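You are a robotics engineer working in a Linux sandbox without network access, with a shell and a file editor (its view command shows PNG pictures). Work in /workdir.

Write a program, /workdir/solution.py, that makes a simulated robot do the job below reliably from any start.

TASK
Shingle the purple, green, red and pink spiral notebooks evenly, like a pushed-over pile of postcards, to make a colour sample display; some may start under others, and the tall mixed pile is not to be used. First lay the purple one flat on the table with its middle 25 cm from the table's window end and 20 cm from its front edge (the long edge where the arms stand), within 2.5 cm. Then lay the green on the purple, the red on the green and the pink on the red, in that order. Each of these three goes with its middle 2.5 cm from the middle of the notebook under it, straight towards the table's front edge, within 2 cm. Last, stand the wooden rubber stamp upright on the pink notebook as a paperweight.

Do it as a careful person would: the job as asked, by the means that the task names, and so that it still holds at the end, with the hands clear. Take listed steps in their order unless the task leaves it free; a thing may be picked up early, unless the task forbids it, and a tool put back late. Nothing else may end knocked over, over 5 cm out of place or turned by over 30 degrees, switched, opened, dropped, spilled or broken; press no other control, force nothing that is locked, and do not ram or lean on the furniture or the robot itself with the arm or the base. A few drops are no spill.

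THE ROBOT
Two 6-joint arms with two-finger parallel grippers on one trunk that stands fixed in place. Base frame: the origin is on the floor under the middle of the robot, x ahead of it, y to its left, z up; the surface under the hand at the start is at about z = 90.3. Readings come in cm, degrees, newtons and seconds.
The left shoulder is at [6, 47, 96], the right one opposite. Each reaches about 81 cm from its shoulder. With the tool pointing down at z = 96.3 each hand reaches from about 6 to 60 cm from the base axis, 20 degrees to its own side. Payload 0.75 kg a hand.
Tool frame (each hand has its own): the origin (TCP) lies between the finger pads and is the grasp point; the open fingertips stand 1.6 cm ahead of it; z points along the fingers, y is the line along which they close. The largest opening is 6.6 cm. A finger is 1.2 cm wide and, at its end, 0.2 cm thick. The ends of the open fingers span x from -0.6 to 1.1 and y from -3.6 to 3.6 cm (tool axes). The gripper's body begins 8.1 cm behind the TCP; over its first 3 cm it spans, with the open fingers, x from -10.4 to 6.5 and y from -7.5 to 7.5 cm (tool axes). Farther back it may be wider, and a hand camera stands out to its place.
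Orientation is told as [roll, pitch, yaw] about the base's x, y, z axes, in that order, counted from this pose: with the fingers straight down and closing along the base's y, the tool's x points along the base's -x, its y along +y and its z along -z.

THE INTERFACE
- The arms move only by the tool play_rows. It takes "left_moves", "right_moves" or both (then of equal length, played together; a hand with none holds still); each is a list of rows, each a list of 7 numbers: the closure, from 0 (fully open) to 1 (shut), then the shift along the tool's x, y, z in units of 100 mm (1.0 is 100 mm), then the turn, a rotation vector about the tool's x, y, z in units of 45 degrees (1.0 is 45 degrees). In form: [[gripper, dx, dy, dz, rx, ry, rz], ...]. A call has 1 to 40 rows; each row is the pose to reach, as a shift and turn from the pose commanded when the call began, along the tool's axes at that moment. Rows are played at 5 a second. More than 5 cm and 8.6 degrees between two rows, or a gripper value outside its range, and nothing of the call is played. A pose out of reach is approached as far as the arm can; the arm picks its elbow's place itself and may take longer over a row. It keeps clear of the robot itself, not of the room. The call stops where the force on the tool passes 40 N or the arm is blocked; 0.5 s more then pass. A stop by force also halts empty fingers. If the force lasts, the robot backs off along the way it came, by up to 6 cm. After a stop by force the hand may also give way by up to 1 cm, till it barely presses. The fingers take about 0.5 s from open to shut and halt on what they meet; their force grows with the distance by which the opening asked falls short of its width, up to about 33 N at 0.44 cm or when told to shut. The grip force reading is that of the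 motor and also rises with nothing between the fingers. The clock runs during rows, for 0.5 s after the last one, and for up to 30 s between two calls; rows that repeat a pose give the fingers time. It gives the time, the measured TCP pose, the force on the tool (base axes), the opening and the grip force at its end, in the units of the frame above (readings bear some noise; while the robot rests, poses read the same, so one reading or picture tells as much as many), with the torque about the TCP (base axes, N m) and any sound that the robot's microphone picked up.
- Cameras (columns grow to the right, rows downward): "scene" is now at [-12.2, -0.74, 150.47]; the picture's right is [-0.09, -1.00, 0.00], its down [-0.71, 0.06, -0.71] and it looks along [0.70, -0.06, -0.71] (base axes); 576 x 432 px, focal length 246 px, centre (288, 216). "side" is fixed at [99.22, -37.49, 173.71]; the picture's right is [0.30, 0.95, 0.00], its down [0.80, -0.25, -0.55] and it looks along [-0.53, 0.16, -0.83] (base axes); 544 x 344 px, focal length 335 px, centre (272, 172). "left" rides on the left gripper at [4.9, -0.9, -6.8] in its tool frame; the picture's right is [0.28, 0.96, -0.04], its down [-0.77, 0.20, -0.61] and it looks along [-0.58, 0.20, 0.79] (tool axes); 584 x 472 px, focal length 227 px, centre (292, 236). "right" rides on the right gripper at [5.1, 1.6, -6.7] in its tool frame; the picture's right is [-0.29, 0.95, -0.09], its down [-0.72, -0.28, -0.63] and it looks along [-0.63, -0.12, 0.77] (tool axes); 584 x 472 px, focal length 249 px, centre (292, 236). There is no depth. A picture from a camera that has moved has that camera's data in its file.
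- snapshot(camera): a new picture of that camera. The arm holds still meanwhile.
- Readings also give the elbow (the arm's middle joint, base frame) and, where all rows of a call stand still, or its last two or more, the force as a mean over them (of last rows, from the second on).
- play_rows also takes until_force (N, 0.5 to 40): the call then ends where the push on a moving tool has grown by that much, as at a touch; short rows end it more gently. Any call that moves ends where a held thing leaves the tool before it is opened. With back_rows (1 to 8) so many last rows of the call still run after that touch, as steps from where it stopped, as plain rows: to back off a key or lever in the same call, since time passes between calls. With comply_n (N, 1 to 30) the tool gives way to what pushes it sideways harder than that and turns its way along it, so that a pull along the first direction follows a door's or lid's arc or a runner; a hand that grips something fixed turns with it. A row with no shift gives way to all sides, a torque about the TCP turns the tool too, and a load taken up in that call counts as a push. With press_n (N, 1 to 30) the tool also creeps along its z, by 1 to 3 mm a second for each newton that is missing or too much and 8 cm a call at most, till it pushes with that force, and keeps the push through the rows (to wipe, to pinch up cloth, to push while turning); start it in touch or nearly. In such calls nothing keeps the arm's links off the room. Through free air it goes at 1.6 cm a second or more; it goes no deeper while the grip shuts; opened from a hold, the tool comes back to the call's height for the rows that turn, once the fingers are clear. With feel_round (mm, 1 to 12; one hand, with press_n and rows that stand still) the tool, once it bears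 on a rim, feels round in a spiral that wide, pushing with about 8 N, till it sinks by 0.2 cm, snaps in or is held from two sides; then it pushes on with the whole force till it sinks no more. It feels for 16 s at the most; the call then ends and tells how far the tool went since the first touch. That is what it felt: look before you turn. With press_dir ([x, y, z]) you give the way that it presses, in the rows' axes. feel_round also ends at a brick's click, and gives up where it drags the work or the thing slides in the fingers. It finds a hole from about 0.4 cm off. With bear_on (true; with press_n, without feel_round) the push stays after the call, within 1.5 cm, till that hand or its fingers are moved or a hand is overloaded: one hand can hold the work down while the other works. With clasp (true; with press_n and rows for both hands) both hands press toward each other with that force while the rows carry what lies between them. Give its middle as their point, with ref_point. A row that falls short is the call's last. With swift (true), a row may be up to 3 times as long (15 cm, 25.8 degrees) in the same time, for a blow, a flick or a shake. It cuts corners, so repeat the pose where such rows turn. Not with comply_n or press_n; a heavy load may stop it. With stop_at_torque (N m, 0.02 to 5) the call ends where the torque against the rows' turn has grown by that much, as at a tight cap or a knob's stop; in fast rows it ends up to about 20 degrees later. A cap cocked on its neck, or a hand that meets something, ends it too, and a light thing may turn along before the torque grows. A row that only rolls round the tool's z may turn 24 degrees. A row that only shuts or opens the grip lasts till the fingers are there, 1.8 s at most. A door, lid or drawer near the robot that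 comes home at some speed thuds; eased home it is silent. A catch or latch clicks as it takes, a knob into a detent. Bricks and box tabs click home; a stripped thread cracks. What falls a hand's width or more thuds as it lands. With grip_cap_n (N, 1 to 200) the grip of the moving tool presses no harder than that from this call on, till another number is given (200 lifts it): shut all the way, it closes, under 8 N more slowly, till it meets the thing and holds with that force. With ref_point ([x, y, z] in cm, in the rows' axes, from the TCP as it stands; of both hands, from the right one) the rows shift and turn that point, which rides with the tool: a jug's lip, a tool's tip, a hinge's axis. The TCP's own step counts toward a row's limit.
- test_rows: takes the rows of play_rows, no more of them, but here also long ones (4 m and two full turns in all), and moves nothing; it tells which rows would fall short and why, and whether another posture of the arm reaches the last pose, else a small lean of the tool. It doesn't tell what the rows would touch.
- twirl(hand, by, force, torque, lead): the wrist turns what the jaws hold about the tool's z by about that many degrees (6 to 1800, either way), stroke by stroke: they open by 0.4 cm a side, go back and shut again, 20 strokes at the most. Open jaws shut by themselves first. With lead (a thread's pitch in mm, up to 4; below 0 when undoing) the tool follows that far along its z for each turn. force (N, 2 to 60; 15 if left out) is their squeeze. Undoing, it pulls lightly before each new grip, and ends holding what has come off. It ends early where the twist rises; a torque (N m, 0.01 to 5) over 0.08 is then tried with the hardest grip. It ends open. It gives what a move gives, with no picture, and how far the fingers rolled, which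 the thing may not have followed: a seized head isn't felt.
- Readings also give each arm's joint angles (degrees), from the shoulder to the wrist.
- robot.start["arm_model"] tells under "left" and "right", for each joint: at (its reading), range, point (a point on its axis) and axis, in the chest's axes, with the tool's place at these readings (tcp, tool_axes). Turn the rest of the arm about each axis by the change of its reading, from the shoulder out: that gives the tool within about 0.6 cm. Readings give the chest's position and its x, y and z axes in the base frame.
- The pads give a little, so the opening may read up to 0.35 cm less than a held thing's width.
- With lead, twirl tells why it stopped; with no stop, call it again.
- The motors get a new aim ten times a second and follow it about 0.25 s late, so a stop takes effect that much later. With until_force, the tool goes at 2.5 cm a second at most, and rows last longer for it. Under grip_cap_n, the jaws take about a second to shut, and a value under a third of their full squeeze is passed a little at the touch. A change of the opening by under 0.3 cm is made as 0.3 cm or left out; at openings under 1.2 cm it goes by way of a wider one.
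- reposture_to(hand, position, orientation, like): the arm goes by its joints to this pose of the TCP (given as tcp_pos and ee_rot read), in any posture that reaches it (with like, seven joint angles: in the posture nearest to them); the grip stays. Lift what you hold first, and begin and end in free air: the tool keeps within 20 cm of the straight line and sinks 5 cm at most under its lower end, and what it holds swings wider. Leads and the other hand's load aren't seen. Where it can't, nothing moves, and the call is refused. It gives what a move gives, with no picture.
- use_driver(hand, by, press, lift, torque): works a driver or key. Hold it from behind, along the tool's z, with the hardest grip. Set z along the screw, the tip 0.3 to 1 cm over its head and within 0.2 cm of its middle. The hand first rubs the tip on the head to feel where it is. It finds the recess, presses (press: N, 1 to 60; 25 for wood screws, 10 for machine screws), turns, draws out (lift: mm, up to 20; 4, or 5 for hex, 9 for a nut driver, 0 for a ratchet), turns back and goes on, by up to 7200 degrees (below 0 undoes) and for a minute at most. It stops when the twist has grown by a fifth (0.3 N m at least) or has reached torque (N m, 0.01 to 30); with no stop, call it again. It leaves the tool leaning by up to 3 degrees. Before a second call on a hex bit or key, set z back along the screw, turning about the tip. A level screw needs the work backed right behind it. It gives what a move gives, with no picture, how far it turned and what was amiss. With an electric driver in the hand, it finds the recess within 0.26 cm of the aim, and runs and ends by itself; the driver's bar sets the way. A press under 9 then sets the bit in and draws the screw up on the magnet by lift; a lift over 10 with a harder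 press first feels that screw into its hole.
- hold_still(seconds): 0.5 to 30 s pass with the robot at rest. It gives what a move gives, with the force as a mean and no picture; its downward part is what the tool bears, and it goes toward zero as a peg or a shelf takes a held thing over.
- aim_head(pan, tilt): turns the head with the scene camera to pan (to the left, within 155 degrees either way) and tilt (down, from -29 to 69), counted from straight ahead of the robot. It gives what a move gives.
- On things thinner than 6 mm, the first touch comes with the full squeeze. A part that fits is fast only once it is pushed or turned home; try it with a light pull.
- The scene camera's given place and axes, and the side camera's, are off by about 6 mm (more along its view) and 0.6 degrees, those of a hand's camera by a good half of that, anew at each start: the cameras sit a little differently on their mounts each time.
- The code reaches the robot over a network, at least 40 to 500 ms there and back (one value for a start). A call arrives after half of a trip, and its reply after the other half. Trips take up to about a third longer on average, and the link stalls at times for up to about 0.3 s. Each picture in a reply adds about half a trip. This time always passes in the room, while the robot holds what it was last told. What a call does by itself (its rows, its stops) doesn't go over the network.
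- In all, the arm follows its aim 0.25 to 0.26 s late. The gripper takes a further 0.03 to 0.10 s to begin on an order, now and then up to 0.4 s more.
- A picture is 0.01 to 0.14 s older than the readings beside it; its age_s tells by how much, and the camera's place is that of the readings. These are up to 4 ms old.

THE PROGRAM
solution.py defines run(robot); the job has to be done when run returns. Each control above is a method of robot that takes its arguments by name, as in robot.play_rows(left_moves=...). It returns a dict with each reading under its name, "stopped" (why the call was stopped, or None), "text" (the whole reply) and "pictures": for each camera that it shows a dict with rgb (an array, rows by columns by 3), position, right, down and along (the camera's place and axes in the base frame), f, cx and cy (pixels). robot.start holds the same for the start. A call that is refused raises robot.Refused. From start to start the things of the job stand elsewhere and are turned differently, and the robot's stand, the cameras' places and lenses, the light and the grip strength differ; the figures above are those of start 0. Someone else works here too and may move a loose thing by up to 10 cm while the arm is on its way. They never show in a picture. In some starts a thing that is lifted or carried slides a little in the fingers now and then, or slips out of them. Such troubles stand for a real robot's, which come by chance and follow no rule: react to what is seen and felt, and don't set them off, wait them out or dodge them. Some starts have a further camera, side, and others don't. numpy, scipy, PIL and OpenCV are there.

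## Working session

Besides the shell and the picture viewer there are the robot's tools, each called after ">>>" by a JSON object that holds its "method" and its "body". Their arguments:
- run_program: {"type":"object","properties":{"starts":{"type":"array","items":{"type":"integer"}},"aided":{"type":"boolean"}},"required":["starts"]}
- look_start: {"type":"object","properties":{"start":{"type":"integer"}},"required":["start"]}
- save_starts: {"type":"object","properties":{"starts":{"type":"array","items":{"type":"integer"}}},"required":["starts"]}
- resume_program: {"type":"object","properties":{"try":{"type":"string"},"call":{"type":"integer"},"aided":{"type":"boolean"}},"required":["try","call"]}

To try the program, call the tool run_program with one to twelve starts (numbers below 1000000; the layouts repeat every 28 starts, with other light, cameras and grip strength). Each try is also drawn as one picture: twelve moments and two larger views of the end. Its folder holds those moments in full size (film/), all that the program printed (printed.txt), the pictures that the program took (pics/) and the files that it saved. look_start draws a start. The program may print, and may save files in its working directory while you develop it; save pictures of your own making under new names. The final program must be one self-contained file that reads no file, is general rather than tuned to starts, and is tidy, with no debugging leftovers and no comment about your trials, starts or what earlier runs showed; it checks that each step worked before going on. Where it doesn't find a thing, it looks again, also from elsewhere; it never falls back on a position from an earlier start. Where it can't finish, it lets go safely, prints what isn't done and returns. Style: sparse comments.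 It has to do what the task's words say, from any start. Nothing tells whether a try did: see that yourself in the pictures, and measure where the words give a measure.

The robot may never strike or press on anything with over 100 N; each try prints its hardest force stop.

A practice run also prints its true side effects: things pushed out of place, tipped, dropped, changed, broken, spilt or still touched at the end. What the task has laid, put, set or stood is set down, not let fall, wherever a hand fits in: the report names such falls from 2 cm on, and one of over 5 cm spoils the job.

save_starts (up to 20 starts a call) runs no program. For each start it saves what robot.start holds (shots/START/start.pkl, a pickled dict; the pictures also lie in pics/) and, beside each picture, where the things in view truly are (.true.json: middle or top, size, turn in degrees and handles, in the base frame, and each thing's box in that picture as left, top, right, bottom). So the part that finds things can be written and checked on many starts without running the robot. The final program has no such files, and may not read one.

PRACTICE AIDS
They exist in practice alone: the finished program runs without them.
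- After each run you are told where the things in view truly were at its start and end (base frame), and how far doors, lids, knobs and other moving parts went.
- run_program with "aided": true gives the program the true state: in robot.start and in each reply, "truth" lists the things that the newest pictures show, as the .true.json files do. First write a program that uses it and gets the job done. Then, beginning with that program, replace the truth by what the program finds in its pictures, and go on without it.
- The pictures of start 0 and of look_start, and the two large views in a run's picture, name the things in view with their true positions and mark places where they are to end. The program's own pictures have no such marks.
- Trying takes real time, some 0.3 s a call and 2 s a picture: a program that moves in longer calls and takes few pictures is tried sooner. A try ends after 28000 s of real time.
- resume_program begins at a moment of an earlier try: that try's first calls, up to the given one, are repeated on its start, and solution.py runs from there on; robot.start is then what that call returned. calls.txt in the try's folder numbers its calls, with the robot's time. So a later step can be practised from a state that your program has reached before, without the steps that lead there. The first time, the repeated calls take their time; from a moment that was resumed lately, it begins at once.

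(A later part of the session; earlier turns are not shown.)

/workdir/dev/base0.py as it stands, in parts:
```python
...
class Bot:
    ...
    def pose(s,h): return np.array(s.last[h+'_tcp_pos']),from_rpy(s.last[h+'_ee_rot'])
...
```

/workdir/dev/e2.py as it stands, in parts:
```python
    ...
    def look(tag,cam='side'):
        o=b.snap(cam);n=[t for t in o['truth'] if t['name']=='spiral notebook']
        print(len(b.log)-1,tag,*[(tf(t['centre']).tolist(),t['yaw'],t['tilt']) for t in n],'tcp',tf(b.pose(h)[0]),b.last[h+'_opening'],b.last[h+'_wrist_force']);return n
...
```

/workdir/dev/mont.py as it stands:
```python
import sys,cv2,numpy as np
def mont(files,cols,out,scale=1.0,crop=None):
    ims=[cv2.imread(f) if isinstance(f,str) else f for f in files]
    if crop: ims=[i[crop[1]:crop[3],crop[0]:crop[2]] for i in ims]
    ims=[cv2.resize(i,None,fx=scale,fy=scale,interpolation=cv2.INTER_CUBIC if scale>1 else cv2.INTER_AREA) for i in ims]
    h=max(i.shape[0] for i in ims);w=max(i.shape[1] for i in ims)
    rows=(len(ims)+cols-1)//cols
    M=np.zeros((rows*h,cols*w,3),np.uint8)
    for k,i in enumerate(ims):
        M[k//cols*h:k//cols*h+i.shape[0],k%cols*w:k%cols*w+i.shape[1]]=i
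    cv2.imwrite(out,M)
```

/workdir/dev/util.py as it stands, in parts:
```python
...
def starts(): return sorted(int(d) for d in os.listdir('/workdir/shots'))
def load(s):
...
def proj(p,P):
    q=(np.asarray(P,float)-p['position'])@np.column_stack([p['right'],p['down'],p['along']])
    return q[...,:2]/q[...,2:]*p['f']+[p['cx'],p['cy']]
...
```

View /tmp/a.png

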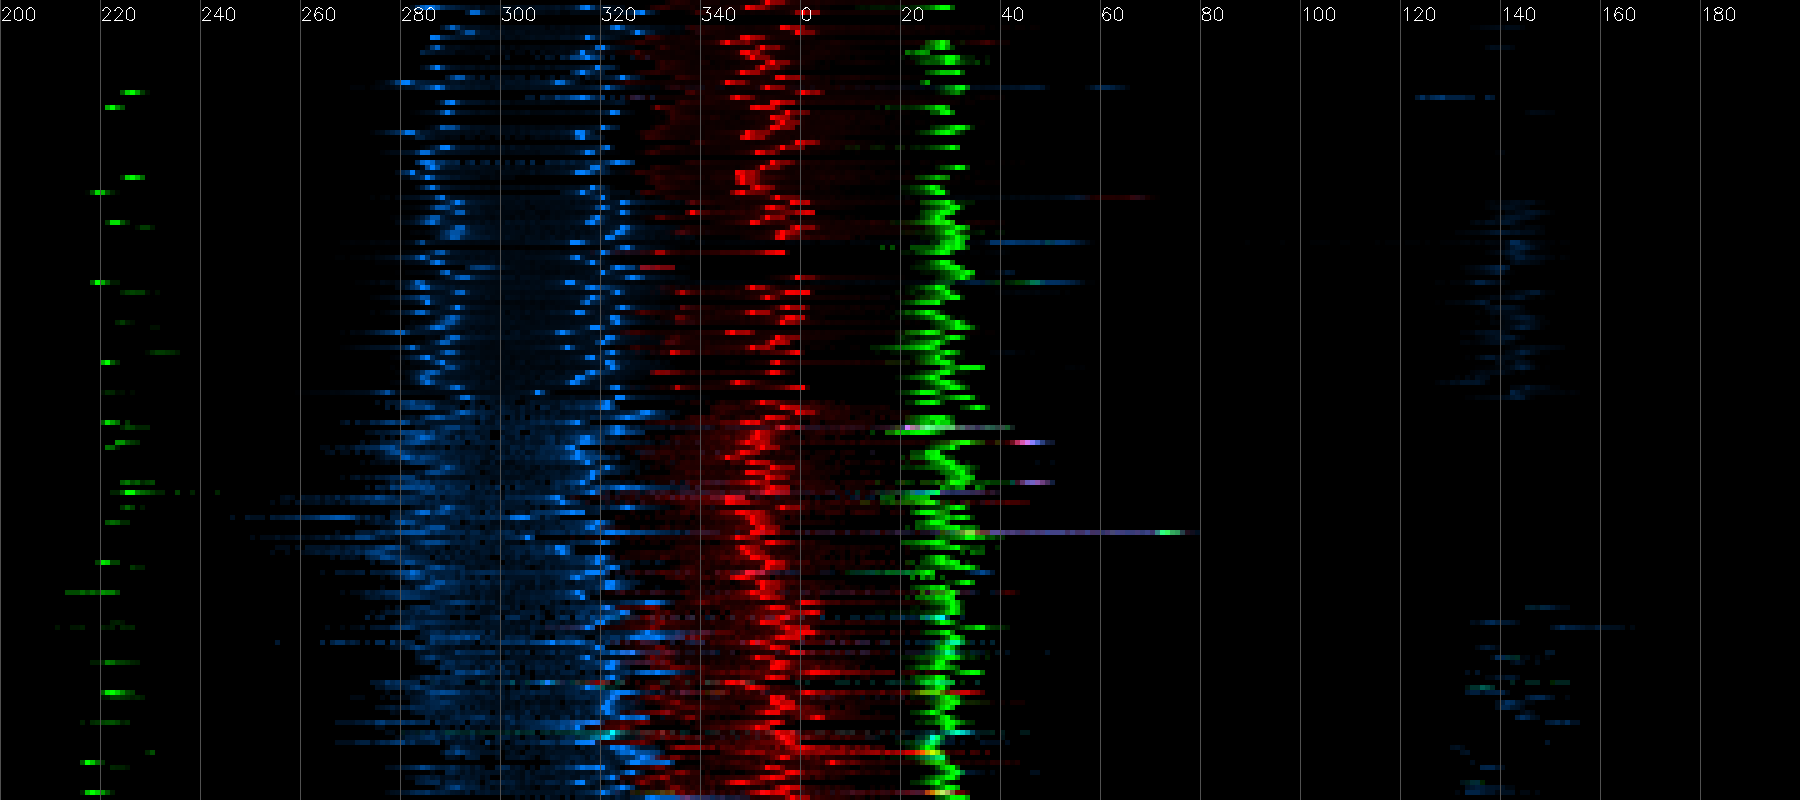

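```bash
cd /workdir/dev; cat > p1.py <<'E'
"""Shingle four spiral notebooks and stand the rubber stamp on top.

The notebooks are wider than the jaws, so each is slid over the table's front edge,
pinched by its faces and let down on the display from the lower finger.

Lengths are in cm and angles in degrees. The table frame has its origin on the top at the
front corner of the window end, x away from the front edge, y to the left and z up.
"""
from dataclasses import dataclass, replace
from functools import cached_property

import cv2
import numpy as np
from scipy import ndimage
from scipy.optimize import least_squares
from scipy.spatial.transform import Rotation

X, Y, Z = np.eye(3)

ORDER = ("purple", "green", "red", "pink")
FIRST_PLACE = np.array([20.0, -25.0])
SHINGLE_STEP = 2.5

LENGTH, WIDTH, THICK = 12.4, 8.0, 0.8
COVER = (-6.0, 6.0, 3.7)
LABEL = (-4.65, -2.58, 2.33)
HUES = {"purple": (258, 332), "violet": (258, 301), "green": (105, 178),
        "red": (341, 372), "pink": (305, 341), "wood": (15, 46)}
TABLE_THICK = 2.5
WORK_AREA = (-10.0, 56.0, -62.0, 8.0)

FINGER_EDGES = np.array([
    [[0.85, 3.47, 1.6], [1.59, 4.47, -1.4]], [[-0.11, 3.28, 1.6], [0.75, 3.26, 1.6]],
    [[-0.43, 3.28, -1.9], [-0.11, 3.28, 1.6]], [[1.59, -4.28, -1.4], [0.88, -3.28, 1.6]],
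    [[0.78, -3.23, 1.6], [-0.09, -3.23, 1.6]], [[-0.09, -3.23, 1.6], [-0.82, -3.23, -1.9]]])


class Trouble(Exception):
    """A step did not work out."""


def turn(vector):
    return Rotation.from_rotvec(vector, degrees=True).as_matrix()


def turn_of(matrix):
    return Rotation.from_matrix(matrix).as_rotvec(degrees=True)


def norm(vector):
    return float(np.linalg.norm(vector))


def wrap(angle, period=360.0):
    return (angle + period / 2) % period - period / 2


def box_edges(near, far, half):
    corners = np.array([[far, half, 0], [far, -half, 0], [near, -half, 0], [near, half, 0]])
    return np.stack([corners, np.roll(corners, -1, axis=0)], axis=1)


@dataclass(frozen=True, eq=False)
class Camera:
    position: np.ndarray
    axes: np.ndarray
    focal: float
    centre: np.ndarray

    @classmethod
    def of(cls, picture):
        axes = np.column_stack([picture["right"], picture["down"], picture["along"]])
        centre = np.array([picture["cx"], picture["cy"]]) - 0.5
        return cls(np.array(picture["position"], float), axes, picture["f"], centre)

    def within(self, origin, axes):
        return replace(self, position=axes.T @ (self.position - origin), axes=axes.T @ self.axes)

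    def carried(self, origin, axes):
        return replace(self, position=origin + axes @ self.position, axes=axes @ self.axes)

    def project(self, points):
        local = (points - self.position) @ self.axes
        return local[..., :2] / np.maximum(local[..., 2:], 0.5) * self.focal + self.centre

    def ray(self, pixel):
        ray = self.axes @ np.append((pixel - self.centre) / self.focal, 1.0)
        return ray / norm(ray)


class View:
    """A picture with its camera in the table frame."""

    def __init__(self, rgb, camera):
        self.rgb = cv2.GaussianBlur(np.asarray(rgb, np.float32), (0, 0), 0.6)
        self.camera = camera

    def plan(self, image, area, height, cell):
        """The image as seen from above on a level plane, indexed by x and y."""
        x, y = np.mgrid[area[0]:area[1]:cell, area[2]:area[3]:cell]
        pixels = self.camera.project(np.dstack([x, y, np.full_like(x, height)]))
        return cv2.remap(image, pixels.astype(np.float32), None, cv2.INTER_LINEAR)

    @cached_property
    def white(self):
        table = self.plan(self.rgb, (1, 66, -66, -1), 0.0, 0.5).reshape(-1, 3)
        table = table[table.min(axis=1) > np.maximum(0.55 * table.max(axis=1), 25)]
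        if len(table) < 50:
            return np.percentile(self.rgb, 85, axis=(0, 1)).astype(np.float32) + 1
        table = table[table[:, 1] > 0.6 * np.percentile(table[:, 1], 80)]
        unclipped = table[table.max(axis=1) < 250]
        if len(unclipped) > 0.03 * len(table):
            table = unclipped
        return np.median(table, axis=0)

    @cached_property
    def brightness(self):
        return (self.rgb / self.white).max(axis=2)

    @cached_property
    def hue_and_chroma(self):
        balanced = self.rgb / self.white
        # Burnt-out parts of the table have lost the colour cast.
        chroma = np.minimum(np.ptp(balanced, axis=2), 2 * np.ptp(self.rgb, axis=2) / self.white.mean())
        return cv2.cvtColor(balanced, cv2.COLOR_RGB2HSV)[..., 0], chroma

    def tint(self, colour):
        hue, chroma = self.hue_and_chroma
        low, high = HUES[colour]
        outside = np.abs(wrap(hue - (low + high) / 2)) - (high - low) / 2
        return np.clip(0.5 - outside / 6, 0, 1) * chroma

    def mask(self, colour):
        return np.clip((self.tint(colour) - 0.07) / 0.12, 0, 1)


def normals_of(segments):
    along = segments[:, 1] - segments[:, 0]
    return along[:, ::-1] * [1, -1] / (np.linalg.norm(along, axis=1, keepdims=True) + 1e-9)


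def find_steps(image, segments, reach, least, count):
    """Where the image falls most steeply across each segment, and whether it falls enough."""
    along = np.linspace(0.1, 0.9, count)[:, None]
    bases = segments[:, None, 0] * (1 - along) + segments[:, None, 1] * along
    across = np.arange(-1.5 * reach - 2, 1.5 * reach + 2.1, 0.25)
    lines = bases[:, :, None] + across[:, None] * normals_of(segments)[:, None, None]
    values = ndimage.map_coordinates(image, [lines[..., 1], lines[..., 0]], order=1, mode="nearest")
    blur = 4 * max(0.8, reach / 6)
    fall = -2.5 * blur * ndimage.gaussian_filter1d(values, blur, order=1, mode="nearest")
    fall[..., np.abs(across) > reach] = 0
    best = fall.argmax(axis=2)
    points = np.take_along_axis(lines, best[..., None, None], axis=2)[:, :, 0]
    inside = ((points > 3) & (points < np.array(image.shape[::-1]) - 4)).all(axis=2)
    return points, inside & (fall.max(axis=2) > least) & (np.abs(across[best]) < reach - 0.2)


def fit_edges(outline, spread, stages, count=20):
    """Fit the parameters of outline(), which gives pixel segments, to edges in images.

    Returns the parameters and the share of each segment that lies on an edge.
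    """
    spread = np.array(spread, float)
    found = np.zeros(len(spread))

    def gaps(parameters):
        segments = outline(parameters)
        return np.einsum("ijk,ik->ij", points - segments[:, None, 0], normals_of(segments))

    for image, reach, least in stages:
        points, seen = find_steps(image, outline(found), reach, least, count)
        scale = max(0.5, reach / 6)
        found = least_squares(lambda p: np.append(gaps(p)[seen] / scale, p / spread), found,
                              loss="cauchy", x_scale=spread, max_nfev=25).x
    return found, (seen & (np.abs(gaps(found)) < 1.2)).mean(axis=1)


@dataclass(frozen=True, eq=False)
class Book:
    """A notebook: the middle of its cover, and the heading from its label to its other end."""
    colour: str
    top: np.ndarray
    heading: float
    slope: float = 0.0

    @property
    def skew(self):
        return wrap(self.heading, 180.0)

    @property
    def axes(self):
        return turn(self.slope * Y) @ turn(self.heading * Z)

    def edges(self, box=COVER):
        return self.top + box_edges(*box) @ self.axes.T

    def shifted(self, by, heading=0.0):
        return replace(self, top=self.top + by, heading=self.heading + heading)


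def find_table(picture, height):
    """Origin and axes of the table frame in the base frame, for a top at this height."""
    camera = Camera.of(picture)
    grey = cv2.GaussianBlur(np.asarray(picture["rgb"], np.float32).mean(axis=2), (0, 0), 0.6)
    area, cell = (5.0, 95.0, -45.0, 65.0), 0.5

    def plan(yaw):
        return View(grey, camera.within(height * Z, turn(yaw * Z))).plan(grey, area, 0.0, cell)

    grey = np.minimum(grey / np.float32(np.percentile(plan(0.0), 85)), 0.7)

    def corner(yaw):
        top = plan(yaw)
        ahead = ndimage.gaussian_filter1d(top, 1.5, axis=0, order=1)
        aside = -ndimage.gaussian_filter1d(top, 1.5, axis=1, order=1)
        score = np.minimum(ndimage.uniform_filter1d(ahead, 81, axis=1, origin=40, mode="constant"),
                           ndimage.uniform_filter1d(aside, 61, axis=0, origin=-30, mode="constant"))
        i, j = np.unravel_index(score.argmax(), score.shape)
        return score.max(), yaw, turn(yaw * Z) @ [area[0] + i * cell + 1.5, area[2] + j * cell, height]

    _, yaw, origin = max((corner(yaw) for yaw in np.arange(-20.0, 20.1, 1.0)), key=lambda c: c[0])
    # The head looks at the front face, so the outline there is the underside's edge.
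    edges = np.array([[[0, -60, -TABLE_THICK], [0, 0, -TABLE_THICK]], [[0, 0, 0], [55, 0, 0]]])

    def frame(p):
        return origin + [p[0], p[1], 0], turn((yaw + p[2]) * Z)

    def outline(p):
        return camera.within(*frame(p)).project(np.stack([edges[0], edges[1] @ turn(p[3] * Z)]))

    found, share = fit_edges(outline, (3, 3, 3, 2), [(grey, 6, 0.1), (grey, 3, 0.1)], count=50)
    if share.min() < 0.35:
        raise Trouble("the table's corner is not in view")
    return frame(found)


def cover_pattern(heading, cell):
    """Weights over a notebook's plain half, labelled half, label and surroundings."""
    x, y = np.mgrid[-8.5:8.51:cell, -8.5:8.51:cell]
    along, across, _ = np.moveaxis(np.dstack([x, y, 0 * x]) @ turn(heading * Z), 2, 0)

    def inside(box, margin=0.0):
        return (along > box[0] - margin) & (along < box[1] + margin) & (abs(across) < box[2] + margin)

    cover = inside(COVER) & ~inside(LABEL, 0.2)
    parts = cover & (along > 0), cover & (along < -1), inside(LABEL, -0.2), inside(COVER, 1.0) & ~inside(COVER)
    return [(part / part.sum()).astype(np.float32) for part in parts]


def find_book(view, colour, height, area=WORK_AREA):
    """The notebook of this colour if most of its cover shows, else None."""
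    cell = 0.25
    plain = view.plan(view.mask(colour), area, height, cell)
    violet = view.plan(view.mask("violet"), area, height, cell)
    labelled = 0.5 * (plain + violet) if colour == "purple" else plain - violet
    best = (0.0, None)
    for heading in range(0, 360, 6):
        far, near, label, around = cover_pattern(heading, cell)
        score = sum(cv2.filter2D(image, -1, weights, borderType=cv2.BORDER_CONSTANT) for image, weights
                    in ((plain, 0.4 * far - 0.2 * label - 0.3 * around), (labelled, 0.6 * near)))
        if score.max() > best[0]:
            i, j = np.unravel_index(score.argmax(), score.shape)
            top = np.array([area[0] + i * cell, area[2] + j * cell, height])
            best = (score.max(), Book(colour, top, float(heading)))
    find_book.score = best[0]  #DEV
    return track_book(view, best[1]) if best[0] > 0.5 else None


def track_book(view, book, reaches=(4, 2.5)):
    """The notebook's place in the head's view, from a near guess; None if it is not there."""
    along, across, _ = book.axes.T

    def moved(p):
        return book.shifted(p[0] * along + p[1] * across, p[2])

    tint = view.tint(book.colour)
    found, share = fit_edges(lambda p: view.camera.project(moved(p).edges()), (2, 2, 10),
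                             [(tint, reach, 0.05) for reach in reaches])
    track_book.share = share  #DEV
    return moved(found) if share.mean() > 0.45 else None


def rise_by_size(view, books):
    """How much higher than assumed the notebooks lie, going by how large they look."""
    rises = []
    for book in books:
        towards = (view.camera.position - book.top) / (view.camera.position - book.top)[2]

        def outline(p):
            moved = book.shifted([p[0], p[1], 0] + p[3] * towards, p[2])
            return view.camera.project(moved.edges())

        found, _ = fit_edges(outline, (2, 2, 10, 3), [(view.tint(book.colour), 2.5, 0.05)] * 2)
        rises.append(found[3])
    return float(np.mean(rises))


def mount_by_fingers(view, mount):
    """A hand camera's true place in the tool frame, from the outline of the open fingers."""
    def shifted(p):
        return replace(mount, position=mount.position + p)

    dark = 1 - np.minimum(view.brightness, 0.7)
    found, share = fit_edges(lambda p: shifted(p).project(FINGER_EDGES), (0.3, 0.3, 0.3),
                             [(dark, reach, 0.15) for reach in (22, 10, 4)], count=12)
    mount_by_fingers.info = found, share  #DEV
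    return shifted(found) if min(share[:3].mean(), share[3:].mean()) > 0.6 else None


def pose_by_book(view, mount, pose, book):
    """The tool's true pose from its camera's view of a known notebook; None if it doesn't fit."""
    edges = np.concatenate([book.edges(), book.edges(LABEL)[:, ::-1]])
    tint, mask = view.tint(book.colour), view.mask(book.colour)
    solid = np.maximum(mask, ndimage.binary_fill_holes(mask > 0.5))

    def moved(p):
        return pose[0] + p[:3], turn(p[3:]) @ pose[1]

    stages = [(solid, 40, 0.4), (solid, 24, 0.4), (solid, 12, 0.3), (mask, 7, 0.3), (tint, 4, 0.06), (tint, 2.5, 0.06)]
    found, share = fit_edges(lambda p: mount.carried(*moved(p)).project(edges), (1, 1, 1, 4, 4, 4), stages)
    pose_by_book.info = found, share, edges, mount.carried(*moved(found))  #DEV
    # The spiral hides the second edge.
    good = np.delete(share, 1).mean() > 0.6 and norm(found[:3]) < 3.5 and norm(found[3:]) < 11
    return moved(found) if good else None
E
cat > t9.py <<'E'
from p1 import *
from util import *
import time
np.set_printoptions(precision=2,suppress=True,linewidth=220)
A=[]
for s in starts():
    d,tr=load(s);p=d['pictures']['scene'];t=time.time()
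    try: fr=find_table(p,90.)
    except Trouble as e: print(s,e);continue
    v=View(p['rgb'],Camera.of(p).within(*fr))
    B=[];sc=[]
    for c in ORDER: B.append(find_book(v,c,1.6));sc.append(find_book.score)
    rs=[rise_by_size(v,[b]) for b in B if b];r=np.mean(rs)
    def meas(h):
        fr=find_table(p,h);v=View(p['rgb'],Camera.of(p).within(*fr));b=track_book(v,B[0]) if B[0] else None
        return b.top[:2]-[12,-38.05] if b else np.full(2,np.nan)
    e=np.r_[meas(90.),meas(90+r),meas(tr['corner'][2])];A.append(np.r_[e,90+r-tr['corner'][2]])
    print(s,fr[0]-tr['corner'],'%.1f'%np.degrees(np.cross(tr['u'],fr[1][:,0])[2]),np.array(sc),np.array(rs)+90-tr['corner'][2],e,[round(b.heading,1) for b in B if b],'%.1f'%(time.time()-t))
print(np.nanmean(A,0),np.nanstd(A,0))
E
python3 t9.py
```

```text
0 [ 0.75  1.07 -0.3 ] -0.4 [0.89 0.   0.74 0.6 ] [ 1.26  1.63 -3.03] [-0.19 -0.2  -0.23 -0.03 -0.24  0.  ] [np.float64(0.3), np.float64(359.6), np.float64(90.1)] 1.9
1 [-0.88  0.67 -0.5 ] 0.0 [0.88 0.   0.78 0.59] [ 0.44  1.97 -3.97] [-0.35  0.32 -0.36  0.29 -0.48  0.63] [np.float64(0.8), np.float64(0.1), np.float64(87.5)] 1.8
2 [ 0.74 -0.03 -0.4 ] 0.5 [0.9  0.   0.81 0.61] [ 0.74  2.7  -2.53] [-0.28 -0.24 -0.43  0.25 -0.36  0.02] [np.float64(-1.2), np.float64(-0.1), np.float64(90.0)] 1.8
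3 [-0.52 -0.21  0.3 ] 0.2 [0.9  0.   0.81 0.6 ] [ 0.92  2.38 -2.72] [-0.26 -0.23 -0.24 -0.31 -0.2  -0.45] [np.float64(0.1), np.float64(-0.2), np.float64(90.1)] 1.8
4 [ 0.86 -0.21 -0.9 ] 0.1 [0.84 0.   0.79 0.61] [ 1.54  2.66 -3.79] [-0.09 -0.68 -0.24 -0.02 -0.22 -0.11] [np.float64(0.7), np.float64(0.2), np.float64(89.2)] 1.8
5 [ 1.51 -0.44 -0.5 ] -0.7 [0.91 0.13 0.86 0.55] [-0.05  1.52] [-0.23  0.36 -0.5   1.16 -0.34  0.67] [np.float64(0.3), np.float64(0.0)] 1.7
6 [-0.2   0.38  0.5 ] -0.0 [0.87 0.   0.82 0.59] [-0.98  1.36 -3.11] [-0.66  0.7  -0.46 -0.25 -0.59  0.36] [np.float64(0.4), np.float64(0.6), np.float64(90.6)] 1.8
7 [ 1.25  0.89 -0.2 ] 0.3 [0.72 0.   0.76 0.5 ] [ 3.03  3.98 -1.6 ] [-0.07 -0.97 -0.35  0.34 -0.1  -0.85] [np.float64(359.0), np.float64(359.1), np.float64(90.2)] 1.8
8 [ 0.07  0.93 -0.7 ] -0.0 [0.88 0.   0.86 0.59] [0.73 1.77] [-0.1  -0.19   nan   nan -0.23  0.29] [np.float64(0.1), np.float64(-0.4)] 1.7
9 [-0.88 -1.58  1.  ] -0.1 [0.9  0.   0.79 0.59] [ 0.3   1.48 -4.49] [-0.5   1.15 -0.08 -0.03 -0.25  0.54] [np.float64(0.4), np.float64(0.0), np.float64(90.4)] 1.7
10 [-0.08  0.27  0.1 ] 0.1 [0.88 0.   0.79 0.58] [ 1.21  2.   -7.37] [-0.26  0.05 -0.05 -0.9  -0.25 -0.02] [np.float64(0.6), np.float64(0.4), np.float64(90.7)] 1.7
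11 [-0.17 -0.15  0.8 ] -0.3 [0.89 0.   0.85 0.54] [1.55 0.65] [-0.33  0.27 -0.4   0.47 -0.17 -0.22] [np.float64(0.3), np.float64(-0.4)] 1.7
12 [ 0.26  0.91 -0.1 ] -0.4 [0.87 0.   0.78 0.6 ] [ 1.35  2.35 -3.99] [-0.15 -0.2  -0.14 -0.2  -0.15 -0.12] [np.float64(0.7), np.float64(0.8), np.float64(90.1)] 1.8
13 [0.45 0.22 0.7 ] -0.6 [0.91 0.   0.84 0.6 ] [ 0.87  2.34 -1.79] [-0.43  0.58 -0.36  0.43 -0.27  0.13] [np.float64(0.5), np.float64(0.1), np.float64(90.4)] 1.8
14 [-0.54 -0.33  0.3 ] 0.2 [0.86 0.   0.77 0.61] [ 1.68  2.17 -4.29] [-0.12 -0.18 -0.06 -0.44 -0.06 -0.35] [np.float64(0.2), np.float64(0.5), np.float64(90.2)] 1.8
15 [-0.24  0.67  0.3 ] 0.3 [0.86 0.   0.8  0.61] [ 1.78  2.81 -0.41] [-0.05 -0.07 -0.26  0.6   0.   -0.27] [np.float64(-0.2), np.float64(0.3), np.float64(89.1)] 1.8
16 [ 0.65  0.14 -0.2 ] 0.0 [0.85 0.   0.87 0.47] [0.9  0.18] [-0.15 -0.17 -0.32  0.31 -0.19 -0.04] [np.float64(0.2), np.float64(-0.3)] 1.8
17 [-0.05 -0.73  0.8 ] -0.4 [0.82 0.   0.8  0.57] [ 2.06  3.15 -4.86] [-0.39  0.17 -0.29 -0.29 -0.28 -0.37] [np.float64(-0.0), np.float64(-0.1), np.float64(89.1)] 1.8
18 [-0.21  0.21  0.9 ] -0.7 [0.92 0.01 0.83 0.57] [-0.37  1.79] [-0.5   1.06 -0.48  0.95 -0.36  0.48] [np.float64(0.4), np.float64(0.5)] 1.8
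19 [-0.18 -0.05  0.3 ] 0.5 [0.86 0.   0.79 0.55] [2.27 1.73] [-0.28 -0.33 -0.59  0.81 -0.23 -0.52] [np.float64(0.6), np.float64(-0.2)] 1.8
20 [-0.96 -0.16  0.9 ] 0.6 [0.86 0.   0.86 0.61] [ 1.74  2.3  -1.22] [-0.17  0.19 -0.18  0.23 -0.04 -0.37] [np.float64(0.0), np.float64(0.5), np.float64(89.7)] 1.8
21 [-0.44 -0.08  0.7 ] 0.1 [0.89 0.01 0.82 0.61] [1.09 3.03] [-0.31  0.2  -0.58  1.06 -0.18 -0.24] [np.float64(0.0), np.float64(0.1)] 1.8
22 [ 0.47 -1.1  -0.5 ] 0.2 [0.86 0.   0.84 0.61] [ 0.68  0.74 -5.94] [-0.21  0.11 -0.07 -0.55 -0.34  0.47] [np.float64(-0.0), np.float64(359.5), np.float64(90.9)] 1.8
23 [-0.66  0.3  -0.1 ] -0.2 [0.83 0.   0.74 0.53] [1.86 1.77] [-0.33  0.09 -0.59  1.32 -0.35  0.17] [np.float64(0.3), np.float64(-0.1)] 1.8
24 [-0.58  0.16  0.1 ] 0.7 [0.85 0.   0.74 0.61] [ 1.55  1.9  -4.39] [-0.3   0.09 -0.25 -0.17 -0.28  0.01] [np.float64(0.2), np.float64(0.2), np.float64(89.7)] 1.9
25 [-0.45  0.66 -0.7 ] -0.3 [0.87 0.   0.8  0.61] [ 0.87  2.23 -2.99] [-0.06 -0.25 -0.19  0.22 -0.19  0.19] [np.float64(0.4), np.float64(359.8), np.float64(90.0)] 1.9
26 [ 0.96 -0.55  0.  ] -0.2 [0.85 0.   0.83 0.6 ] [ 1.79  2.49 -3.55] [-0.21 -0.22 -0.23 -0.07 -0.21 -0.22] [np.float64(-0.0), np.float64(0.3), np.float64(90.4)] 1.8
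27 [ 0.87 -0.82 -0.1 ] -0.0 [0.86 0.   0.8  0.6 ] [ 1.75  2.3  -4.31] [-0.04 -0.36 -0.05 -0.36 -0.06 -0.29] [np.float64(0.2), np.float64(358.9), np.float64(90.1)] 1.8
28 [ 1.13  0.22 -0.3 ] 0.0 [0.84 0.   0.75 0.61] [ 1.7   1.71 -2.19] [-0.13 -0.31 -0.21  0.14 -0.16 -0.12] [np.float64(0.1), np.float64(359.8), np.float64(89.9)] 1.8
57 [ 1.65  0.99 -0.5 ] -0.7 [0.83 0.   0.78 0.62] [ 2.23  3.09 -3.43] [ 0.07 -0.92 -0.06 -0.2   0.01 -0.6 ] [np.float64(0.3), np.float64(0.4), np.float64(89.2)] 1.8
86 [-0.11 -0.06 -0.4 ] -0.7 [0.88 0.   0.8  0.59] [ 0.21  1.29 -5.68] [-0.21  0.16 -0.03 -0.47 -0.3   0.4 ] [np.float64(0.5), np.float64(360.2), np.float64(90.5)] 1.9
115 [1.02 0.02 0.3 ] -0.0 [0.89 0.   0.79 0.59] [ 0.17  2.03 -2.92] [-0.49  0.51 -0.36  0.17 -0.43  0.32] [np.float64(0.3), np.float64(0.3), np.float64(90.2)] 1.8
144 [ 1.09 -0.1  -0.9 ] -0.1 [0.83 0.   0.77 0.57] [ 2.04  2.3  -6.06] [-0.07 -0.85 -0.11 -0.65 -0.17 -0.29] [np.float64(-2.1), np.float64(359.1), np.float64(89.9)] 1.9
1013 [ 0.2   1.35 -0.5 ] 0.9 [0.85 0.   0.81 0.62] [ 2.    2.78 -3.56] [-0.07 -0.71 -0.16 -0.12 -0.12 -0.41] [np.float64(-0.5), np.float64(-0.5), np.float64(89.9)] 1.9
2022 [-1.21 -1.59  0.5 ] 0.2 [0.93 0.   0.89 0.56] [0.39 0.42] [-0.42  0.78 -0.41  0.72 -0.31  0.47] [np.float64(-0.2), np.float64(-0.1)] 1.8
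3031 [ 1.01  0.14 -0.2 ] 0.2 [0.83 0.   0.75 0.61] [ 2.67  3.15 -3.41] [-0.16 -0.83 -0.29 -0.19 -0.19 -0.71] [np.float64(0.6), np.float64(0.7), np.float64(89.4)] 1.8
40040 [-0.94  1.21 -0.3 ] 0.2 [0.88 0.   0.8  0.61] [ 1.37  2.75 -3.53] [-0.01 -0.62 -0.11 -0.27 -0.05 -0.42] [np.float64(-0.1), np.float64(0.7), np.float64(90.7)] 1.9
50049 [0.18 0.15 0.7 ] -0.4 [0.89 0.   0.83 0.59] [ 1.48  2.62 -2.75] [-0.3   0.47 -0.28  0.3  -0.2   0.01] [np.float64(0.4), np.float64(-0.4), np.float64(89.7)] 1.8
600058 [-0.94  0.13  0.9 ] -0.1 [0.88 0.   0.85 0.6 ] [ 2.    3.25 -4.14] [-0.14 -0.1  -0.04 -0.43  0.   -0.69] [np.float64(0.4), np.float64(358.9), np.float64(90.4)] 1.8
700067 [-0.55  0.04  0.8 ] -0.2 [0.88 0.   0.79 0.59] [ 1.26  4.07 -3.76] [-0.35  0.51 -0.27  0.35 -0.17  0.02] [np.float64(0.0), np.float64(0.3), np.float64(89.8)] 1.8
[-0.23 -0.02 -0.26  0.11 -0.22 -0.06  0.3 ] [0.16 0.51 0.16 0.51 0.13 0.39 0.86]
```

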